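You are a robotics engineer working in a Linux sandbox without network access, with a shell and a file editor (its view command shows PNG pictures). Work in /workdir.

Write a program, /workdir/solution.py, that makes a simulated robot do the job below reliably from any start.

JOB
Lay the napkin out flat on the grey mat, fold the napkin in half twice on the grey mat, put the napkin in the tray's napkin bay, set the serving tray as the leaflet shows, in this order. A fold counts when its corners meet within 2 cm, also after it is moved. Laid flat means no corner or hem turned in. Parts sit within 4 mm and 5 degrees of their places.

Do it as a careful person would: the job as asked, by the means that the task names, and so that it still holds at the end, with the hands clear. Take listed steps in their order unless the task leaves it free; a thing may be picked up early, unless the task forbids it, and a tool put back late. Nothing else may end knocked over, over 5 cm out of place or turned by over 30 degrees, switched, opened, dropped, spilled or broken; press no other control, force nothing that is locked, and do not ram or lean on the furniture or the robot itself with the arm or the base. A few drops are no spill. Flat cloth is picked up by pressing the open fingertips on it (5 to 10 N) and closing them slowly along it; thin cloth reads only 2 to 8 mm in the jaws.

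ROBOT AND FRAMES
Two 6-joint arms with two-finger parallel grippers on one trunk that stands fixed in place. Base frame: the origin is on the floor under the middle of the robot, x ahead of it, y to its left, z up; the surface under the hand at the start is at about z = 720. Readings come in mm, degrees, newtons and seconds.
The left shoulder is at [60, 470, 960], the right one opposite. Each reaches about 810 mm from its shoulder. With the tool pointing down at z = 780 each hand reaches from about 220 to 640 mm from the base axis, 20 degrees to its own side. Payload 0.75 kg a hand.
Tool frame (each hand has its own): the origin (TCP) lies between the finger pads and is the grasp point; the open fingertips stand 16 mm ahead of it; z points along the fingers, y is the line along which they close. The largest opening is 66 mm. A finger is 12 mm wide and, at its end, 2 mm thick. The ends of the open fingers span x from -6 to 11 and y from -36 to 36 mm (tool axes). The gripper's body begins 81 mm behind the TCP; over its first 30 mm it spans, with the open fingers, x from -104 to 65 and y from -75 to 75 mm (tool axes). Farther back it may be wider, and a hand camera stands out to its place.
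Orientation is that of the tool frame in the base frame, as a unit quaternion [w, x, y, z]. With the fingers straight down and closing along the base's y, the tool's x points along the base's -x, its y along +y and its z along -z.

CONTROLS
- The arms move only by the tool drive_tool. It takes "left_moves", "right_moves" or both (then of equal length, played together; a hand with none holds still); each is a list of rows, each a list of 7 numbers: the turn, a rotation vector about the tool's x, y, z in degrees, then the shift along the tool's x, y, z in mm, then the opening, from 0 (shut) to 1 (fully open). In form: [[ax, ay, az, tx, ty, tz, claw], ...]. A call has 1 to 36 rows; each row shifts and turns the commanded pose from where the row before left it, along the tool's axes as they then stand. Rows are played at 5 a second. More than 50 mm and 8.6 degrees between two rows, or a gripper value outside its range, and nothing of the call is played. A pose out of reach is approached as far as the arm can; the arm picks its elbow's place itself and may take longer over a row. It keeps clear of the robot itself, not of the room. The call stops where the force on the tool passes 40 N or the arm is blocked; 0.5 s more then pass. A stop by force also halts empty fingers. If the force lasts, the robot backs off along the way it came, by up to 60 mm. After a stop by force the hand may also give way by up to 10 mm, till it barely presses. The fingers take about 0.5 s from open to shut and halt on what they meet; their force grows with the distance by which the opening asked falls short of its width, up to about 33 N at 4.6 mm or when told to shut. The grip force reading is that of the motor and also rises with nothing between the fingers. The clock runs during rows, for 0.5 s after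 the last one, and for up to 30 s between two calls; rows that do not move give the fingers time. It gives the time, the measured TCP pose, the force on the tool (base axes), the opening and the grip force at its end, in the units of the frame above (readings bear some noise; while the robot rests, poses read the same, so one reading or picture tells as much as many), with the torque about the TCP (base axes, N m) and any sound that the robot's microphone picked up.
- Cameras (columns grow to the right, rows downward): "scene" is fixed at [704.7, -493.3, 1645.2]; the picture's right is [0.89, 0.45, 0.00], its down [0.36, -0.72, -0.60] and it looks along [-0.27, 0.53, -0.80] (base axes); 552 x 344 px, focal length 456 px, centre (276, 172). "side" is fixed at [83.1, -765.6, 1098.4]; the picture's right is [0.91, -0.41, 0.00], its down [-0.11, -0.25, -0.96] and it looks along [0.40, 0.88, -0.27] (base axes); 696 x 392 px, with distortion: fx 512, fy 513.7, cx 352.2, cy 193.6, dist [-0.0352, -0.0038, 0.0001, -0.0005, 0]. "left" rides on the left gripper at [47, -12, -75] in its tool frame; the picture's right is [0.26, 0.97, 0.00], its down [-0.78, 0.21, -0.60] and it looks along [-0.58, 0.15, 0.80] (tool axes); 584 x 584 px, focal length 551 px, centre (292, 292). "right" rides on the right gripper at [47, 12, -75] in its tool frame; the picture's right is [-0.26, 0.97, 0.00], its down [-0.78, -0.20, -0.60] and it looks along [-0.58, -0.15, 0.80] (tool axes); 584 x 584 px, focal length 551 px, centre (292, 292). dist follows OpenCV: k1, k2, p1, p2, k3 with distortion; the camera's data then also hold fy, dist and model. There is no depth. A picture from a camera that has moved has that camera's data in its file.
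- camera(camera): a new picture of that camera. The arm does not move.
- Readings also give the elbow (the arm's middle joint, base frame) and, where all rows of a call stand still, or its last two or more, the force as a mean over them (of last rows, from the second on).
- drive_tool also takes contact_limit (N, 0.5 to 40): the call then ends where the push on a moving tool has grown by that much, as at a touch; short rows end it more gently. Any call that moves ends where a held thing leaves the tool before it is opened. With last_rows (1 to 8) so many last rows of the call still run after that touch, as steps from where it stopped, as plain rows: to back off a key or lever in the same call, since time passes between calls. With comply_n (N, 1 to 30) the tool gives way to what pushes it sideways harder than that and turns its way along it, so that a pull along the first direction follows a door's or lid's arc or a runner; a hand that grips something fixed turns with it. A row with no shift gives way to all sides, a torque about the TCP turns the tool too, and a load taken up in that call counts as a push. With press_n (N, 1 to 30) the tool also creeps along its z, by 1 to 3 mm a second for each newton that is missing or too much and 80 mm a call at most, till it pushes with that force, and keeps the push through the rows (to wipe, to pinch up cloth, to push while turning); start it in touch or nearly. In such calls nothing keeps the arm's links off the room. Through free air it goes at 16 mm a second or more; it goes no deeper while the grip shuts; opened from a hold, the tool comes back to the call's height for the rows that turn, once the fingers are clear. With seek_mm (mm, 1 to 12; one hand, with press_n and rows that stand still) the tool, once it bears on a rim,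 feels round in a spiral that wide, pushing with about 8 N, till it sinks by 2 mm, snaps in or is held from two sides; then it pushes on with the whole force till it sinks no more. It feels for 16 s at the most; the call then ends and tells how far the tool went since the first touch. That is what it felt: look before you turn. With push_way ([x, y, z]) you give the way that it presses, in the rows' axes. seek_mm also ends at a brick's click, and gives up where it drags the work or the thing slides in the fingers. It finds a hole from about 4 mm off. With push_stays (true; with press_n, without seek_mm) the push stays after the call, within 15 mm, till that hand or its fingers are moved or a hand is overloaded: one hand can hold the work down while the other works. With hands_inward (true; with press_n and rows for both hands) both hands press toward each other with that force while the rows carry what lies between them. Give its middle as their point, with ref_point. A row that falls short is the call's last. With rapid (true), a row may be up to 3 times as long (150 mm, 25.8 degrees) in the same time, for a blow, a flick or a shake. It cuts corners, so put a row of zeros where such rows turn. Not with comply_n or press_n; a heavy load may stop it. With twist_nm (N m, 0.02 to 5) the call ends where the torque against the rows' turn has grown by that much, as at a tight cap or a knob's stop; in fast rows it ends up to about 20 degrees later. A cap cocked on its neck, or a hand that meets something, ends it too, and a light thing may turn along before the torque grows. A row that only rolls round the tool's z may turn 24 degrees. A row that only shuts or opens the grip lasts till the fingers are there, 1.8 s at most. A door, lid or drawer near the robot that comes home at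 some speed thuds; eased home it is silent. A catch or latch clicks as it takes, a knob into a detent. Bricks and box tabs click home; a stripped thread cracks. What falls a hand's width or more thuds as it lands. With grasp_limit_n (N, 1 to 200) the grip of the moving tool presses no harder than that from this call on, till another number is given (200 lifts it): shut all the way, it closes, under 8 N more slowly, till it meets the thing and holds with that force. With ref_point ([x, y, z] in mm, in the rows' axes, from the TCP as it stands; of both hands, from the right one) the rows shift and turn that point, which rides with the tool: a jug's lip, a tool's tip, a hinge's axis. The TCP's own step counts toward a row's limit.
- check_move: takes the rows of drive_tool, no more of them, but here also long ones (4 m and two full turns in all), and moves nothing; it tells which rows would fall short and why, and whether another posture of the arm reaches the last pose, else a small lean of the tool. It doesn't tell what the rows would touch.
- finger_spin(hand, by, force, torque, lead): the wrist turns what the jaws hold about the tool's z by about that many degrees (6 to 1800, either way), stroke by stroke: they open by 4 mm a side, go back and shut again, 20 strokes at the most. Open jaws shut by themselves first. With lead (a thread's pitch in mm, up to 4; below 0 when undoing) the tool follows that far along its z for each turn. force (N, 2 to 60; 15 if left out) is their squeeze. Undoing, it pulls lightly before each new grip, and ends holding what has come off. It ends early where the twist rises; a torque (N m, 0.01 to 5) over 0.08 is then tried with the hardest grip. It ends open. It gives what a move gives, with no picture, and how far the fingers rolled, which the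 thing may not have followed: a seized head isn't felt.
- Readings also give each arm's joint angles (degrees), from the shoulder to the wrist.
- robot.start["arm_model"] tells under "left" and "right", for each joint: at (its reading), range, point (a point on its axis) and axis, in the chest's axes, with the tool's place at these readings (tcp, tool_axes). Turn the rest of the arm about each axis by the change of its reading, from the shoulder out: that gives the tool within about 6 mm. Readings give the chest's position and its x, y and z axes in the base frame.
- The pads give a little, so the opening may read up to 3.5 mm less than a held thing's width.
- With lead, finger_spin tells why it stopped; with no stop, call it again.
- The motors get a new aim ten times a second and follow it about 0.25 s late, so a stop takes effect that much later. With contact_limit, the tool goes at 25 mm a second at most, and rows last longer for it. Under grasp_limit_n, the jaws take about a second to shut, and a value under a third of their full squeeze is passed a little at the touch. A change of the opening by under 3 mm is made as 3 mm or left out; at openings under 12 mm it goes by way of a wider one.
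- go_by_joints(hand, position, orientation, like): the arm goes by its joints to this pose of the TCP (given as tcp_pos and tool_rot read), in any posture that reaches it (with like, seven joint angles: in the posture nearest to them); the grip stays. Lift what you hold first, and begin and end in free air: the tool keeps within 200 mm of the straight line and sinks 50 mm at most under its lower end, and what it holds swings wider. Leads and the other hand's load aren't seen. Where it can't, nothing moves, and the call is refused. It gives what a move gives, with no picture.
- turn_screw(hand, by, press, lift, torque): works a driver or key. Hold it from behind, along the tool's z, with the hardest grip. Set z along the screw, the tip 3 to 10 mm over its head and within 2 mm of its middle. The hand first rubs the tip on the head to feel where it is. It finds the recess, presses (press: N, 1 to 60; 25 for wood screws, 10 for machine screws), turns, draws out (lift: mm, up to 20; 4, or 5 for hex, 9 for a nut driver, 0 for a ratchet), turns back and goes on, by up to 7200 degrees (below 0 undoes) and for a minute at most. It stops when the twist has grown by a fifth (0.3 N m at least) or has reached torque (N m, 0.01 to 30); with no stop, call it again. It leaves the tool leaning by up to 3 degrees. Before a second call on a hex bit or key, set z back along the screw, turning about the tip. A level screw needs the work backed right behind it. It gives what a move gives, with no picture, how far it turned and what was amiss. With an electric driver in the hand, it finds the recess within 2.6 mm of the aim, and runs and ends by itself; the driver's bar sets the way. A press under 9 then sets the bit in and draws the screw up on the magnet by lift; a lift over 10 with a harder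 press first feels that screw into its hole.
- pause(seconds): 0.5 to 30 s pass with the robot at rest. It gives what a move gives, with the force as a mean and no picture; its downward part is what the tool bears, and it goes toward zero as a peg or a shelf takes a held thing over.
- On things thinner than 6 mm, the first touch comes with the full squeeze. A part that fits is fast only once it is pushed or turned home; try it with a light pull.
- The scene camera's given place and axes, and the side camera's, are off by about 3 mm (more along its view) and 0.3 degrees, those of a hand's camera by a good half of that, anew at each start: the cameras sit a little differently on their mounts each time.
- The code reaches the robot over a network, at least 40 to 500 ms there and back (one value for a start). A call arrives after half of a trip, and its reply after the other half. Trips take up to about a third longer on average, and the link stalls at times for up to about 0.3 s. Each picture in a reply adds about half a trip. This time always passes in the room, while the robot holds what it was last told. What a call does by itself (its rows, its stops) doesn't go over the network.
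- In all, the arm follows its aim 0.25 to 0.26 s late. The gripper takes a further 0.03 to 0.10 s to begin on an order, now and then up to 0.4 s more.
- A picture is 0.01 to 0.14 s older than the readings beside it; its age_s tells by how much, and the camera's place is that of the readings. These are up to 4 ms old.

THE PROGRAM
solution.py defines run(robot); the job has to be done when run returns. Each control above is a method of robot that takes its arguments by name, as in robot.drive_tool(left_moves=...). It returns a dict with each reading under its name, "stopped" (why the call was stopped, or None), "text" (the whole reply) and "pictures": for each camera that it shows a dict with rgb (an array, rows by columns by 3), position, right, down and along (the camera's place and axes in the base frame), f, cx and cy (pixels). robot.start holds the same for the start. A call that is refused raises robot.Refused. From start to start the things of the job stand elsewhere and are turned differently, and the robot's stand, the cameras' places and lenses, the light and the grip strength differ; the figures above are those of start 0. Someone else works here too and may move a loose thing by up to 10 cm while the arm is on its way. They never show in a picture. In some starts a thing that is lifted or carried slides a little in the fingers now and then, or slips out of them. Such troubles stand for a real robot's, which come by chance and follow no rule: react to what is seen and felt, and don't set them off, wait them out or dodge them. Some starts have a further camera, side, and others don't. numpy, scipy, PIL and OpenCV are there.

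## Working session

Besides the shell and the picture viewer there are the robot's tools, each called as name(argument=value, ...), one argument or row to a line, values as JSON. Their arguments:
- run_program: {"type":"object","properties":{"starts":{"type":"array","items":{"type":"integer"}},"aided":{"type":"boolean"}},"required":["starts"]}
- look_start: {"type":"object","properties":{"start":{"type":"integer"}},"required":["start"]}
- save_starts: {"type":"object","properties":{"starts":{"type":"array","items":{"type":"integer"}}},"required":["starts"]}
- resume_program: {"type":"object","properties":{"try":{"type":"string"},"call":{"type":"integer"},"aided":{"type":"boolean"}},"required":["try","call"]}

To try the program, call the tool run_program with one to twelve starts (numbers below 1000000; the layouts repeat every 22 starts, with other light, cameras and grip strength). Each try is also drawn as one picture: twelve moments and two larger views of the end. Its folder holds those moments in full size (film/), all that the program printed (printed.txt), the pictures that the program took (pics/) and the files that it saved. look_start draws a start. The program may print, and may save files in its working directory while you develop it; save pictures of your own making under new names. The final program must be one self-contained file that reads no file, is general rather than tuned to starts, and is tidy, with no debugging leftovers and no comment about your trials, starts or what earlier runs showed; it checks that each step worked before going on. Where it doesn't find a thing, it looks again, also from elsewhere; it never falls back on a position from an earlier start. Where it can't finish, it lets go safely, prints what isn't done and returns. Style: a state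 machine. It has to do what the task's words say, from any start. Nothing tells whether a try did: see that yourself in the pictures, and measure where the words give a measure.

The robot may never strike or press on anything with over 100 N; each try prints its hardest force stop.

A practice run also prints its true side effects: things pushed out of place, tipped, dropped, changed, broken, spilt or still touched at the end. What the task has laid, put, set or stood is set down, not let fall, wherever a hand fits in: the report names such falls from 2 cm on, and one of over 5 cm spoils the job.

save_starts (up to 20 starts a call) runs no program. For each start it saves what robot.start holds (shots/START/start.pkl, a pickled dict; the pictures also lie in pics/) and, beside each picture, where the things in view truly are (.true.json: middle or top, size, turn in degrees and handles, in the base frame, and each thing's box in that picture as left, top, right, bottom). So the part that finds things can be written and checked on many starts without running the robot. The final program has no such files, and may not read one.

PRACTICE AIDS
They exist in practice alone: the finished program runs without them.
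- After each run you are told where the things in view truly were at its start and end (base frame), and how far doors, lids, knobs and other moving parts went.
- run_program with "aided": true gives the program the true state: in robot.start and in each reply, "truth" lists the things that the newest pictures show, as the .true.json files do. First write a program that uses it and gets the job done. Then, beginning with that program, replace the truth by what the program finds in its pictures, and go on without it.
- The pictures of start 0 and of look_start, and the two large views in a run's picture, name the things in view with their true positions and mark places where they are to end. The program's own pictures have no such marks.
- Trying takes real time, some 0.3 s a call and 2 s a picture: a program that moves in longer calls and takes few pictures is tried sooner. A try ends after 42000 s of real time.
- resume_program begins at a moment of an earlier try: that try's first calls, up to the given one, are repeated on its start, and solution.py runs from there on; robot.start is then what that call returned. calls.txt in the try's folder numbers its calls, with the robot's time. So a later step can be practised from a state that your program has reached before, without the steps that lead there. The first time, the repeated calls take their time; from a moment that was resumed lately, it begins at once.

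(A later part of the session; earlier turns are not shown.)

```bash
cd /workdir && wc -l src/*.py && cat src/a_core.py
```

```text
   623 src/a_core.py
    71 src/b_calib.py
    98 src/c_plan.py
   160 src/d_cloth_sight.py
   107 src/e_part_sight.py
   428 src/f_cloth.py
   371 src/g_parts.py
    95 src/h_job.py
    94 src/z_dev.py
  2047 total
"""Lay out and fold a napkin, put it in the tray's bay and set the condiment tray.

Lengths are in mm and angles in degrees; places are in the robot's base frame.
"""
import warnings

import cv2
import numpy as np
from scipy import ndimage
from scipy.optimize import least_squares
from scipy.spatial.transform import Rotation

TABLE = 720.0
UP = np.array([0.0, 0.0, 1.0])


class Trouble(Exception):
    """A step did not work out."""


# ---------------------------------------------------------------- geometry

def turn(*vector):
    return Rotation.from_rotvec(np.ravel(vector), degrees=True).as_matrix()


def turn_vector(matrix):
    return Rotation.from_matrix(matrix).as_rotvec(degrees=True)


def turn_between(a, b):
    axis = np.cross(a, b)
    return turn(unit(axis) * np.degrees(np.arctan2(norm(axis), np.dot(a, b))))


def norm(v):
    return np.linalg.norm(v, axis=-1)


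def unit(v):
    v = np.asarray(v, float)
    return v / np.maximum(norm(v), 1e-9)[..., None]


def heading(angle):
    return np.array([np.cos(np.radians(angle)), np.sin(np.radians(angle)), 0.0])


def bearing(v):
    return np.degrees(np.arctan2(v[1], v[0]))


def wrap(angle, period=360.0):
    return (angle + period / 2) % period - period / 2


def at(p, z):
    return np.array([p[0], p[1], z], float)


def ease(t):
    return t * t * (3 - 2 * t)


# -------------------------------------------------------------------- arms

JAW = 66.0          # widest opening
TIP = 16.0          # the fingertips stand this far ahead of the TCP
ROLL = 168.0        # the wrist rolls this far either way
FINGERS_DOWN = np.diag([-1.0, 1.0, -1.0])
CAMERA_PLACE, CAMERA_SIGHT = np.array([47.0, -12.0, -75.0]), np.array([-0.58, 0.15, 0.80])


def facing(yaw, lean=0.0, side=0.0):
    """Tool axes with the fingers down and closing across yaw, then leaning toward it and to its left."""
    return turn(0, 0, yaw) @ turn(side, -lean, 0) @ FINGERS_DOWN


class Arm:
    """Kinematics of one arm, with the offsets between its motors and its links."""

    LINKS = np.array([[0, 0, 0], [60, 0, 300], [0, 0, 300], [0, 0, 0], [0, 0, 0], [0, 0, 200]], float)
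    MOVING = [0, 1, 3, 4, 5, 6]
    GIVE = np.array([0, 1.75, 2.1, 0, 0, 0]) * 1e-4     # degrees for each N mm
    BENCH = np.array([208.0, 615.0, 836.0])     # a corner of the bench that the arms stand on
    HAND = np.array([[-30, 0, -96, 44], [0, 0, -96, 38], [0, 0, -150, 14],
                     [0, 0, -200, 10], [0, 60, -96, 24], [0, -60, -96, 24]], float)  # balls round the hand: place in tool axes, radius

    def __init__(self, name, start):
        model = start["arm_model"][name]
        self.name, self.side = name, 1 if name == "left" else -1
        self.shoulder = np.array(model["point"][1]) + start["chest position"]
        s = model["axis"][0][2]
        self.axes = np.array([[0, 0, s], [0, 1, 0], [0, 1, 0], [0, 0, s], [0, 1, 0], [0, 0, s]], float)
        self.limits = np.array(model["range"])[self.MOVING]
        self.offsets = np.zeros(6)
        self.mount = np.zeros(6)
        self.lag, self.slack = np.zeros(6), np.zeros(6)
        self.read(start)
        self.command = self.read_pose
        self.opening = min(self.width, JAW)

    def read(self, reply):
        w, x, y, z = reply[self.name + "_tool_rot"]
        self.read_pose = (np.array(reply[self.name + "_tcp_pos"]), Rotation.from_quat([x, y, z, w]).as_matrix())
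        self.joints = np.array(reply[self.name + "_joint angles"])[self.MOVING]
        self.width = reply[self.name + "_grip_width"]
        self.force = np.array(reply.get(self.name + "_mean force", reply[self.name + "_force"]))

    def chain(self, q):
        """The tool's pose, and each joint's axis and place."""
        p, R, axes, places = self.shoulder, np.eye(3), [], []
        for axis, link, angle in zip(self.axes, self.LINKS, q):
            axes.append(R @ axis)
            places.append(p)
            R = R @ turn(axis * angle)
            p = p + R @ link
        return p, R, np.array(axes), np.array(places)

    def solve(self, p, R, near=np.zeros(6)):
        """Joint angles for a pose, elbow up and forearm rolled as in near; None if it is too far or too near."""
        wrist = p - R @ self.LINKS[5] - self.shoulder
        upper, fore, far = norm(self.LINKS[1]), norm(self.LINKS[2]), norm(wrist)
        if not 60 < far < upper + fore - 2:
            return None
        crank = np.degrees(np.arctan2(self.LINKS[1, 0], self.LINKS[1, 2]))
        lean = np.degrees(np.arctan2(norm(wrist[:2]), wrist[2])
                          - np.arccos((upper ** 2 + far ** 2 - fore ** 2) / (2 * upper * far)))
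        bend = np.degrees(np.arccos((far ** 2 - upper ** 2 - fore ** 2) / (2 * upper * fore)))
        rest = (turn(0, 0, bearing(wrist)) @ turn(0, lean + bend, 0)).T @ R
        s = self.axes[0, 2]
        roll = s * near[3] + wrap(bearing(rest[:, 2]) - s * near[3], 180)
        rest = turn(0, 0, -roll) @ rest
        pitch = np.degrees(np.arctan2(rest[0, 2], rest[2, 2]))
        spin = bearing((turn(0, -pitch, 0) @ rest)[:, 0])
        return np.array([s * bearing(wrist), lean - crank, bend + crank, s * roll, pitch, s * spin])

    def posture(self, p, R):
        """The joint angles for a pose close to the present one."""
        q = self.solve(p, R, self.joints)
        if q is None:
            raise Trouble(f"the {self.name} hand cannot reach {np.round(p)}")
        return q

    def reaches(self, p, R, spare=1.0):
        q, margin = self.solve(p, R), spare * np.array([2, 2, 2, 5, 5, 5])
        if q is None or not 23 + margin[2] < q[2] < 155 - margin[2]:
            return False
        hand = p + self.HAND[:, :3] @ R.T
        if np.any(norm(np.maximum(np.abs(hand) - self.BENCH, 0)) < self.HAND[:, 3] + 4 * spare) or p[0] < 190 and p[2] < 880:
            return False
        q = q - self.offsets
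        return bool(np.all(q > self.limits[:, 0] + margin) and np.all(q < self.limits[:, 1] - margin))

    def line(self, first, p, R):
        """Joint angles that take the TCP straight from a posture to a pose, without swinging the wrist over."""
        last = self.solve(p, R)
        if last is None:
            raise Trouble(f"the {self.name} hand cannot reach {np.round(p)}")
        ends = np.array([[*place, *self.stance(place, axes)] for place, axes in (self.chain(first)[:2], (p, R))])
        keys = np.linspace(*ends, 13)
        try:
            q = [first]
            for key in keys[1:-1]:
                q.append(self.solve(key[:3], self.nearest_attitude(key[:3], *key[3:], spare=0.0), q[-1]))
            q = np.array(q + [self.solve(p, R, q[-1])])
            steps = np.abs(np.diff(q[:, 3:], axis=0))
            if (steps.max() < 40 and np.abs(q[:, 3]).max() < 140 and np.abs(q[:, 5]).max() < 174
                    and steps[np.abs(q[1:, 4]) < 8, 0].sum() < 6):
                return q
        except Trouble:
            pass
        if abs(last[4]) < 3:
            last[3], last[5] = first[3], np.clip(last[3] + last[5] - first[3], -ROLL, ROLL)
        q = np.linspace(first, last, 13)
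        share = np.concatenate([[0], np.cumsum(np.clip(np.abs(q[1:, 4] + q[:-1, 4]) / 2 - 6, 0.01, 15))])
        rolled = first[3] + (last[3] - first[3]) * share / share[-1]
        q[:, 3], q[:, 5] = rolled, np.clip(q[:, 5] + q[:, 3] - rolled, -174, 174)
        for joints, key in zip(q[1:-1], keys[1:-1]):
            for _ in range(4):
                here, _, axes, places = self.chain(joints)
                step = np.linalg.lstsq(np.cross(axes[:3], here - places[:3]).T, key[:3] - here, rcond=0.05)[0]
                joints[:3] = np.clip(joints[:3] + np.clip(np.degrees(step), -15, 15), [-170, -100, 25], [170, 68, 153])
        return q

    def yielding(self, q, newtons):
        """How far beyond a posture the soft joints must be sent to press down that hard in it."""
        p, _, axes, places = self.chain(q)
        return (np.cross(p - places, -UP) * axes).sum(1) * self.GIVE * newtons

    def play(self, q):
        """How far friction holds each joint behind its aim; the shoulder's grows with its load."""
        return np.array([0.1, 0.07 + 0.0017 * norm((self.chain(q)[3][5] - self.shoulder)[:2]), 0.26, 0.1, 0.15, 0.1])

    def row(self, p, R, opening):
        """The row that moves the command on to a pose; slack keeps which way each joint was last pulled."""
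        (last_p, last_R), self.command, self.opening = self.command, (p, R), opening
        before, after = self.solve(last_p, last_R, self.joints), self.solve(p, R, self.joints)
        if before is not None and after is not None:
            self.slack = np.clip(self.slack + wrap(after - before) / self.play(after), -1, 1)
        return [float(v) for v in (*turn_vector(last_R.T @ R), *(last_R.T @ (p - last_p)), np.clip(opening / JAW, 0, 1))]

    def gauge(self):
        """Note how far the joints lag behind their aims; the hand must be free."""
        self.lag = self.posture(*self.command) - self.posture(*self.read_pose)

    def error(self, q, offsets=None):
        """The shift and turn that take a read pose to the true one."""
        p, R = self.chain(q)[:2]
        true_p, true_R = self.chain(q + (self.offsets if offsets is None else offsets))[:2]
        change = true_R @ R.T
        return true_p - change @ p, change

    @property
    def pose(self):
        shift, change = self.error(self.joints)
        return shift + change @ self.read_pose[0], change @ self.read_pose[1]

    @property
    def place(self):
        return self.pose[0]

    @property
    def tips(self):
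        p, R = self.pose
        return p + R[:, 2] * TIP

    @property
    def holds(self):
        return self.opening == 0 and self.width > 0.25

    def azimuth(self, p):
        return bearing(np.asarray(p[:2]) - self.shoulder[:2])

    def attitude(self, p, lean=0.0, roll=0.0, side=0.0):
        """Fingers down, rolled about themselves, then leaning away from the shoulder and to its left."""
        return facing(self.azimuth(p), lean, side) @ turn(0, 0, -roll)

    def stance(self, p, R):
        """The lean, roll and side that attitude() takes for this pose."""
        local = turn(0, 0, -self.azimuth(p)) @ R
        swing = turn_between(-UP, local[:, 2])
        side, back, _ = turn_vector(swing)
        return -back, bearing((swing.T @ local @ FINGERS_DOWN)[:, 0]), side

    def nearest_attitude(self, p, lean, roll, side=0.0, spare=1.0):
        """The attitude, with its lean changed as little as the arm's reach demands."""
        for change in sorted(range(-70, 71), key=abs):
            R = self.attitude(p, lean + change, roll, side)
            if self.reaches(p, R, spare):
                return R
        raise Trouble(f"the {self.name} hand cannot reach {np.round(p)}")

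    def aim(self, p, lean=0.0, yaw=None, opening=None):
        """A stop for Body.go(); with the fingers down the camera looks toward yaw and they close across it."""
        return self.rolled(p, lean, 0.0 if yaw is None else np.clip(wrap(yaw - self.azimuth(p)), -ROLL, ROLL), opening)

    def rolled(self, p, lean, roll, opening=None):
        p = np.asarray(p, float)
        return p, self.nearest_attitude(p, lean, roll), opening

    def handy(self, p, yaw):
        """Of yaw and its opposite, the one that rolls the wrist less."""
        return self.azimuth(p) + wrap(yaw - self.azimuth(p), 180)

    def poised(self, spot, R, opening=None):
        """A stop with the fingertips on a spot, leaning away from R as little as the reach demands."""
        out = np.cross(heading(self.azimuth(spot)), UP)
        for lean in sorted(range(-30, 61, 2), key=abs):
            axes = turn(out * lean) @ R
            if self.reaches(spot - axes[:, 2] * TIP, axes, 1.5):
                return spot - axes[:, 2] * TIP, axes, opening
        raise Trouble(f"the {self.name} hand cannot reach {np.round(spot)}")

    def standing(self, spot, yaw, lean=0.0):
        """Tool axes with both fingertips on a spot, closing across yaw and leaning as near to lean as may be."""
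        for change in sorted(range(-44, 45, 2), key=abs):
            R = facing(yaw, lean + change)
            if all(self.reaches(spot - R[:, 2] * TIP + rise * UP, R, spare) for rise, spare in ((-24, 0), (0, 1.5), (50, 1.5))):
                return R
        raise Trouble(f"the {self.name} hand cannot stand at {np.round(spot)}")

    def pointing(self, p, yaw, lean, opening=None):
        """A stop with the fingers as near to that yaw and lean as the reach allows."""
        ways = [(way, change) for way in np.linspace(yaw, self.azimuth(p), 6) for change in range(-30, 22, 3)]
        for way, change in sorted(ways, key=lambda option: abs(option[0] - yaw) + abs(option[1])):
            if self.reaches(p, facing(way, lean + change)):
                return p, facing(way, lean + change), opening
        raise Trouble(f"the {self.name} hand cannot reach {np.round(p)}")

    def within_reach(self, x, radius):
        """The spot on the table at that x and that far from the shoulder, toward the other arm."""
        across = np.sqrt(radius ** 2 - (x - self.shoulder[0]) ** 2)
        return np.array([x, self.shoulder[1] - self.side * across, TABLE])

    def overlooking(self, spot, height):
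        """A stop from which the camera looks down at a spot, as steeply as the arm allows."""
        out = heading(self.azimuth(spot))
        ways = [(slant, share) for slant in range(0, 66, 3) for share in (1.0, 0.88, 0.76)]
        for slant, share in sorted(ways, key=lambda way: way[0] - 200 * way[1]):
            stop = self.sighting(spot + height * share * (turn(np.cross(out, UP) * slant) @ UP), spot, bearing(out))
            if stop:
                return stop
        raise Trouble(f"the {self.name} camera cannot look at {np.round(spot)}")

    def sighting(self, eye, target, yaw=None):
        """A stop that puts the hand's camera at eye, looking at target; None if it is out of reach."""
        mirror = np.array([1, self.side, 1])
        way = unit(np.asarray(target, float) - eye)
        yaw = bearing(way) if yaw is None else yaw
        tilt = np.degrees(np.arctan2(way @ heading(yaw), -way[2]))
        R = facing(yaw, tilt - 36)
        R = turn_between(R @ (CAMERA_SIGHT * mirror), way) @ R
        p = eye - R @ (CAMERA_PLACE * mirror)
        return (p, R, JAW) if self.reaches(p, R) else None


# ---------------------------------------------------------------- pictures

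FINGER_SHAPES = ([[0, 118], [135, 105], [132, 195], [0, 435]],
                 [[445, 245], [472, 192], [584, 255], [584, 584], [505, 584]])


class View:
    """A picture with its camera; a hand camera's place follows the arm's calibration."""

    def __init__(self, name, picture, arm=None):
        self.name, self.arm, self.rgb = name, arm, np.asarray(picture["rgb"])
< truncated lines 340-351 >
..., change = self.arm.error(self.joints, offsets)
        return shift + change @ (p + R @ mount[3:]), change @ R @ turn(mount[:3])

    def locate(self):
        self.eye, self.axes = self.located(self.arm.offsets, self.arm.mount) if self.arm else self.given

    def project(self, points):
        """Pixel indices of points; those behind the camera land far outside."""
        c = (np.asarray(points, float) - self.eye) @ self.axes
        x = np.where(c[..., 2:] > 1, c[..., :2] / np.maximum(c[..., 2:], 1), 50.0)
        r2 = np.minimum((x ** 2).sum(-1, keepdims=True), 1.5)
        return x * (1 + self.bulge[0] * r2 + self.bulge[1] * r2 ** 2) * self.focal + self.centre - 0.5

    def own_rays(self, pixels):
        x = seen = (np.asarray(pixels, float) + 0.5 - self.centre) / self.focal
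        for _ in range(4):
            r2 = (x ** 2).sum(-1, keepdims=True)
            x = seen / (1 + self.bulge[0] * r2 + self.bulge[1] * r2 ** 2)
        return unit(np.concatenate([x, np.ones_like(x[..., :1])], -1))

    def on_level(self, pixels, z):
        rays = self.own_rays(pixels) @ self.axes.T
        return self.eye + rays * ((z - self.eye[2]) / np.minimum(rays[..., 2:], -1e-3))

    def shows(self, image, points):
        """What an image of this view holds at a grid of points; NaN where they are not seen."""
        image = image.astype(np.float32)
        image[self.free() == 0] = np.nan
        return cv2.remap(image, self.project(points).astype(np.float32), None, cv2.INTER_LINEAR,
                         borderValue=(np.nan,) * 3)

    def free(self):
        """The part of the picture that the open fingers leave free."""
        mask = np.ones(self.rgb.shape[:2], np.uint8)
        if self.arm:
            for shape in FINGER_SHAPES:
                cv2.fillPoly(mask, [np.array(shape)], 0)
            mask = cv2.erode(mask if self.name == "left" else mask[:, ::-1].copy(), np.ones((11, 11), np.uint8))
        return mask


# ------------------------------------------------------------------ motion

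class Body:
    """Both arms and the cameras, moved in true poses."""

    ROW_MM, ROW_DEGREES, ROWS = 46.0, 7.9, 36

    def __init__(self, robot):
        self.robot = robot
        self.left, self.right = Arm("left", robot.start), Arm("right", robot.start)
        self.arms = (self.left, self.right)

    def other(self, arm):
        return self.right if arm is self.left else self.left

    def take(self, reply):
        for arm in self.arms:
            arm.read(reply)
        return reply

    def view(self, camera):
        arm = camera if isinstance(camera, Arm) else None
        name = arm.name if arm else camera
        return View(name, self.robot.camera(camera=name)["pictures"][name], arm)

    def wait(self, seconds):
        self.take(self.robot.pause(seconds=seconds))

    def drive(self, aims, **options):
        """Play rows through the aims, {arm: [(place, axes, opening), ...]} as the motors read them.

        Returns why they were cut short, or None.
        """
        count = len(next(iter(aims.values())))
        for first in range(0, count, self.ROWS):
            moves = {arm.name + "_moves": [arm.row(*pose) for pose in poses[first:first + self.ROWS]] for arm, poses in aims.items()}
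            reply = self.take(self.robot.drive_tool(**moves, **options))
            stopped = reply["stopped"] or next((key for key in reply if "out of reach" in key), None)
            if stopped:
                for arm in aims:
                    arm.command, arm.slack = arm.read_pose, np.zeros(6)
                return stopped
        return None

    def follow(self, curves, speed=200.0, **options):
        """Move along curves, {arm: t -> (joint angles, opening)} with t from 0 to 1, at up to speed mm/s."""
        gaps = {}
        for arm, curve in curves.items():
            p, R = arm.chain(curve(0)[0] - arm.offsets)[:2]
            gaps[arm] = arm.command[0] - p, turn_vector(arm.command[1] @ R.T)

        def aims_at(arm, times):
            for t in times:
                q, opening = curves[arm](t)
                p, R = arm.chain(q - arm.offsets)[:2]
                left = max(0.0, 1 - 4 * t)
                yield p + gaps[arm][0] * left, turn(gaps[arm][1] * left) @ R, opening

        fine = np.linspace(0, 1, 61)
        effort = np.zeros(len(fine) - 1)
        for arm, curve in curves.items():
            poses = list(aims_at(arm, fine))
            effort = np.maximum(effort, np.abs(np.diff([curve(t)[0] for t in fine], axis=0)).max(1) / 14)
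            effort = np.maximum(effort, [max(norm(b[0] - a[0]) / min(speed / 5, self.ROW_MM),
                                             norm(turn_vector(a[1].T @ b[1])) / self.ROW_DEGREES)
                                         for a, b in zip(poses, poses[1:])])
        done = np.concatenate([[0], np.cumsum(effort + 1e-6)])
        ramp = 2 if done[-1] > 2 else 0
        for count in range(int(np.ceil(done[-1])) + ramp, 400):
            steps = np.minimum(np.minimum(np.arange(count) + 1, count - np.arange(count)), ramp + 1)
            times = np.interp(np.cumsum(steps) / steps.sum() * done[-1], done, fine)
            aims = {arm: list(aims_at(arm, times)) for arm in curves}
            if all(norm(b[0] - a[0]) < 49.5 and norm(turn_vector(a[1].T @ b[1])) < 8.5
                   for arm, poses in aims.items() for a, b in zip([arm.command] + poses, poses)):
                return self.drive(aims, **options)
        raise Trouble("no smooth way was found for the arm")

    def route(self, arm, *stops):
        """A curve from here through stops (place, axes, opening); None keeps a value."""
        joints, openings = [arm.joints + arm.offsets], [arm.opening]
        for p, R, opening in stops:
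            if R is None:
                R = arm.nearest_attitude(p, *arm.stance(*arm.chain(joints[-1])[:2]))
            joints += list(arm.line(joints[-1], p, R)[1:])
            openings.append(openings[-1] if opening is None else opening)
        table = np.column_stack([joints, np.interp(np.linspace(0, 1, len(joints)), np.linspace(0, 1, len(openings)), openings)])

        def curve(t):
            row = np.array([np.interp(t, np.linspace(0, 1, len(table)), column) for column in table.T])
            return row[:6], row[6]
        return curve

    def move(self, stops, **options):
        """Take arms through their stops, {arm: [stop, ...]}; a way that falls short is taken up again."""
        for _ in range(3):
            stopped = self.follow({arm: self.route(arm, *way) for arm, way in stops.items()}, **options)
            if not stopped:
                return
            if "out of reach" not in stopped:
                raise Trouble(stopped)
            stops = {arm: way[-1:] for arm, way in stops.items()}
        raise Trouble("an arm did not get where it was sent")

    def go(self, arm, *stops, **options):
        self.move({arm: stops}, **options)

    def go_both(self, left_stops, right_stops, **options):
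        self.move({self.left: left_stops, self.right: right_stops}, **options)

    def grip(self, arm, opening, rows=1, **options):
        return self.drive({arm: [(*arm.command, w) for w in np.linspace(arm.opening, opening, rows + 1)[1:]]},
                          **options)

    def play_joints(self, arm, aims):
        """Send the motors through (joint angles, opening), in as many rows as that takes."""
        poses = [(*arm.command, arm.opening)]
        for q, opening in aims:
            (last_p, last_R, last_opening), (p, R) = poses[-1], arm.chain(q - arm.offsets)[:2]
            twist = turn_vector(R @ last_R.T)
            for share in np.linspace(0, 1, 2 + int(max(norm(p - last_p) / self.ROW_MM, norm(twist) / self.ROW_DEGREES)))[1:]:
                poses.append((last_p + (p - last_p) * share, turn(twist * share) @ last_R, last_opening + (opening - last_opening) * share))
        return self.drive({arm: poses[1:]})

    def trace(self, arm, poses, newtons=0.0):
        """Take a free hand exactly through poses (place, axes): each joint is sent ahead by its play, the way it turns."""
        arm.gauge()
        last, pulled, aims = arm.solve(*arm.pose, arm.joints), arm.slack, []
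        play = arm.play(last)
        sag = arm.lag - play * pulled
        for p, R in poses:
            q = arm.posture(p, R)
            moved = np.abs(q - last) > 0.12
            pulled, last = np.where(moved, np.sign(q - last), pulled), np.where(moved, q, last)
            arm.lag = sag + play * pulled
            aims.append((q + arm.yielding(q, newtons) + arm.lag, arm.opening))
        return self.play_joints(arm, aims)

    def settle(self, arm, p, R=None, within=1.5, tries=3):
        """Work off what the soft joints lag behind a pose."""
        for _ in range(tries):
            here, axes = arm.pose
            twist = np.zeros(3) if R is None else turn_vector(R @ axes.T)
            if norm(p - here) < within and norm(twist) < within / 2:
                break
            step = (p - here) * min(1.0, 20 / max(norm(p - here), 1e-6))
            if self.drive({arm: [(arm.command[0] + step, turn(np.clip(twist, -3, 3)) @ arm.command[1], arm.opening)]}):
                break

    def bear(self, arm, poses, newtons):
        """Press the fingertips down through poses (place of the tips, axes, opening)."""
        postures = [(arm.posture(tips - R[:, 2] * TIP, R), opening) for tips, R, opening in poses]
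        return self.play_joints(arm, [(q + arm.yielding(q, newtons) + arm.lag, opening) for q, opening in postures])

    def touch(self, arm, spot, R, opening, within=2.0):
        """Set the fingertips down on a spot; returns the spot at the height at which they met it."""
        over, miss = spot - R[:, 2] * TIP, np.zeros(3)
        self.go(arm, (over + 50 * UP, R, opening), (over + 20 * UP, R, opening), speed=160)
        for tries_left in (2, 1, 0):
            for height in (14, 7):
                self.settle(arm, over + height * UP - miss, R, within=1.0, tries=1)
            if arm.tips[2] > spot[2] + 11:
                self.settle(arm, over + 7 * UP - miss, R, within=1.0, tries=1)
            arm.gauge()
            self.bear(arm, [(spot - miss + UP * z, R, opening) for z in (3, 0, 0)], 2)
            for _ in range(4):
                height = arm.tips[2]
                self.bear(arm, [(at(spot - miss, height), R, opening)], 4)
                if height - arm.tips[2] < 1.2:
                    break
            off = at(arm.tips - spot, 0)
            if not tries_left or abs(off @ R[:, 1]) < within and norm(off) < 2.5 * within:
                return at(spot - miss, arm.tips[2])
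            miss = miss + 0.6 * off
            self.go(arm, (over + 30 * UP, R, opening))

    def lower(self, arm, poses):
        """Lower what the hand holds exactly along poses (place, axes), pressing lightly on what it meets."""
        first, R = poses[0]
        self.go(arm, (first + 17 * UP, R, None), speed=80)
        self.trace(arm, [(first + rise * UP, R) for rise in (13, 10)])
        log('      over', arm.place - first - 10 * UP)  #D
        self.trace(arm, [(first + rise * UP, R) for rise in (6, 3)] + poses, 1.5)
        log('      down', arm.place - poses[-1][0], arm.force)  #D

    def push(self, arm, pushes):
        """Push straight down with growing force, and ease off."""
        tips, R = arm.tips, arm.pose[1]
        for newtons in pushes:
            self.bear(arm, [(at(tips, arm.tips[2] - 1), R, arm.opening)] * 2, newtons)
            log('      push', newtons, arm.tips - tips, arm.force)  #D
        self.bear(arm, [(at(tips, arm.tips[2]), R, arm.opening)], 0)

    def pinch(self, arm, spot, R, opening, newtons=5.0, within=2.0, ridge=None):
        """Gather flat cloth between the fingertips; two layers are first pushed up into a ridge that wide."""
        spot = self.touch(arm, spot, R, JAW if ridge else opening, within)
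        if ridge:
            self.bear(arm, [(spot, R, width) for width in [JAW, *np.linspace(JAW, ridge, 10)]], newtons)
            hop = ((6, ridge), (12, ridge), (12, ridge), (12, opening), (12, opening), (6, opening))
            self.bear(arm, [(spot + UP * rise, R, width) for rise, width in hop], 0)
            nap('ridge')  #D
            self.bear(arm, [(spot, R, opening)] * 2, newtons)
        widths = [opening, *np.linspace(opening, 0, 2 + int(opening / 5))]
        for _ in range(3):
            if not self.bear(arm, [(spot, R, width) for width in widths], newtons):
                break
            widths = np.linspace(arm.width, 0, 2 + int(arm.width / 5))
        for side in (1, -1, 1, -1) if ridge else ():
            if arm.width < 5:
                break
            # The ridge's flat top props the jaws apart until it is rocked over.
            log('   pinch w', arm.width, 'F jam')  #D
            rocked = [turn(R[:, 0] * side * angle) @ R for angle in (6, 12, 18, 24, 28, 28, 22, 15, 8, 0)]
            self.bear(arm, [(spot + 2 * UP, axes, 15 if k < 4 else 0) for k, axes in enumerate(rocked)], 2)
            log('   pinch w', arm.width, 'F rocked')  #D
            self.bear(arm, [(spot, R, width) for width in (4, 0, 0)], newtons)
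        log('   pinch', spot, 'tips', arm.tips - spot, 'w', arm.width, 'F', arm.force)  #D
        if not arm.holds:
            self.let_go(arm)
            raise Trouble("the fingers gathered no cloth")

    def slide(self, arm, spot, goal, yaw, turned=0.0):
        """Press the open fingertips on cloth and take it along to the goal, on an arc if it is to turn."""
        way, shares = at(goal - spot, 0), ease(np.linspace(0, 1, 4 + int(max(norm(goal - spot) / 18, abs(turned) / 3.5))))
        first, last = arm.standing(spot, yaw - turned / 2), arm.standing(goal, yaw + turned / 2)
        spot = self.touch(arm, spot, first, 40, within=6)
        chords = shares * np.sinc(shares * turned / 360) / np.sinc(turned / 360)
        self.bear(arm, [(spot + turn(0, 0, (t - 1) * turned / 2) @ way * chord, turn(turn_vector(last @ first.T) * t) @ first, 40)
                        for t, chord in zip(shares, chords)], 6)
        self.go(arm, (arm.place + 60 * UP, None, None))

    def smooth_out(self, arm, way):
        """Set pinched cloth down that way on, and stroke it flat with the opening fingers."""
        tips, R = arm.tips, arm.pose[1]
        spot, arm.lag = at(tips + way, TABLE), np.zeros(6)
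        self.go(arm, (spot - way * 0.4 + 12 * UP - R[:, 2] * TIP, R, None), speed=80)
        self.bear(arm, [(spot, R, 0)], 1)
        self.bear(arm, [(spot, R, opening) for opening in (0, 14, 28, 42)], 3)
        self.go(arm, (arm.place + 90 * UP, None, None))

    def let_go(self, arm, back=(0, 0, 0)):
        """Open a little, so that the fingers take no cloth along, and rise."""
        self.grip(arm, 24, 2)
        self.go(arm, (arm.place + back + 20 * UP, None, None), (arm.place + back + 90 * UP, None, JAW), speed=140)
```

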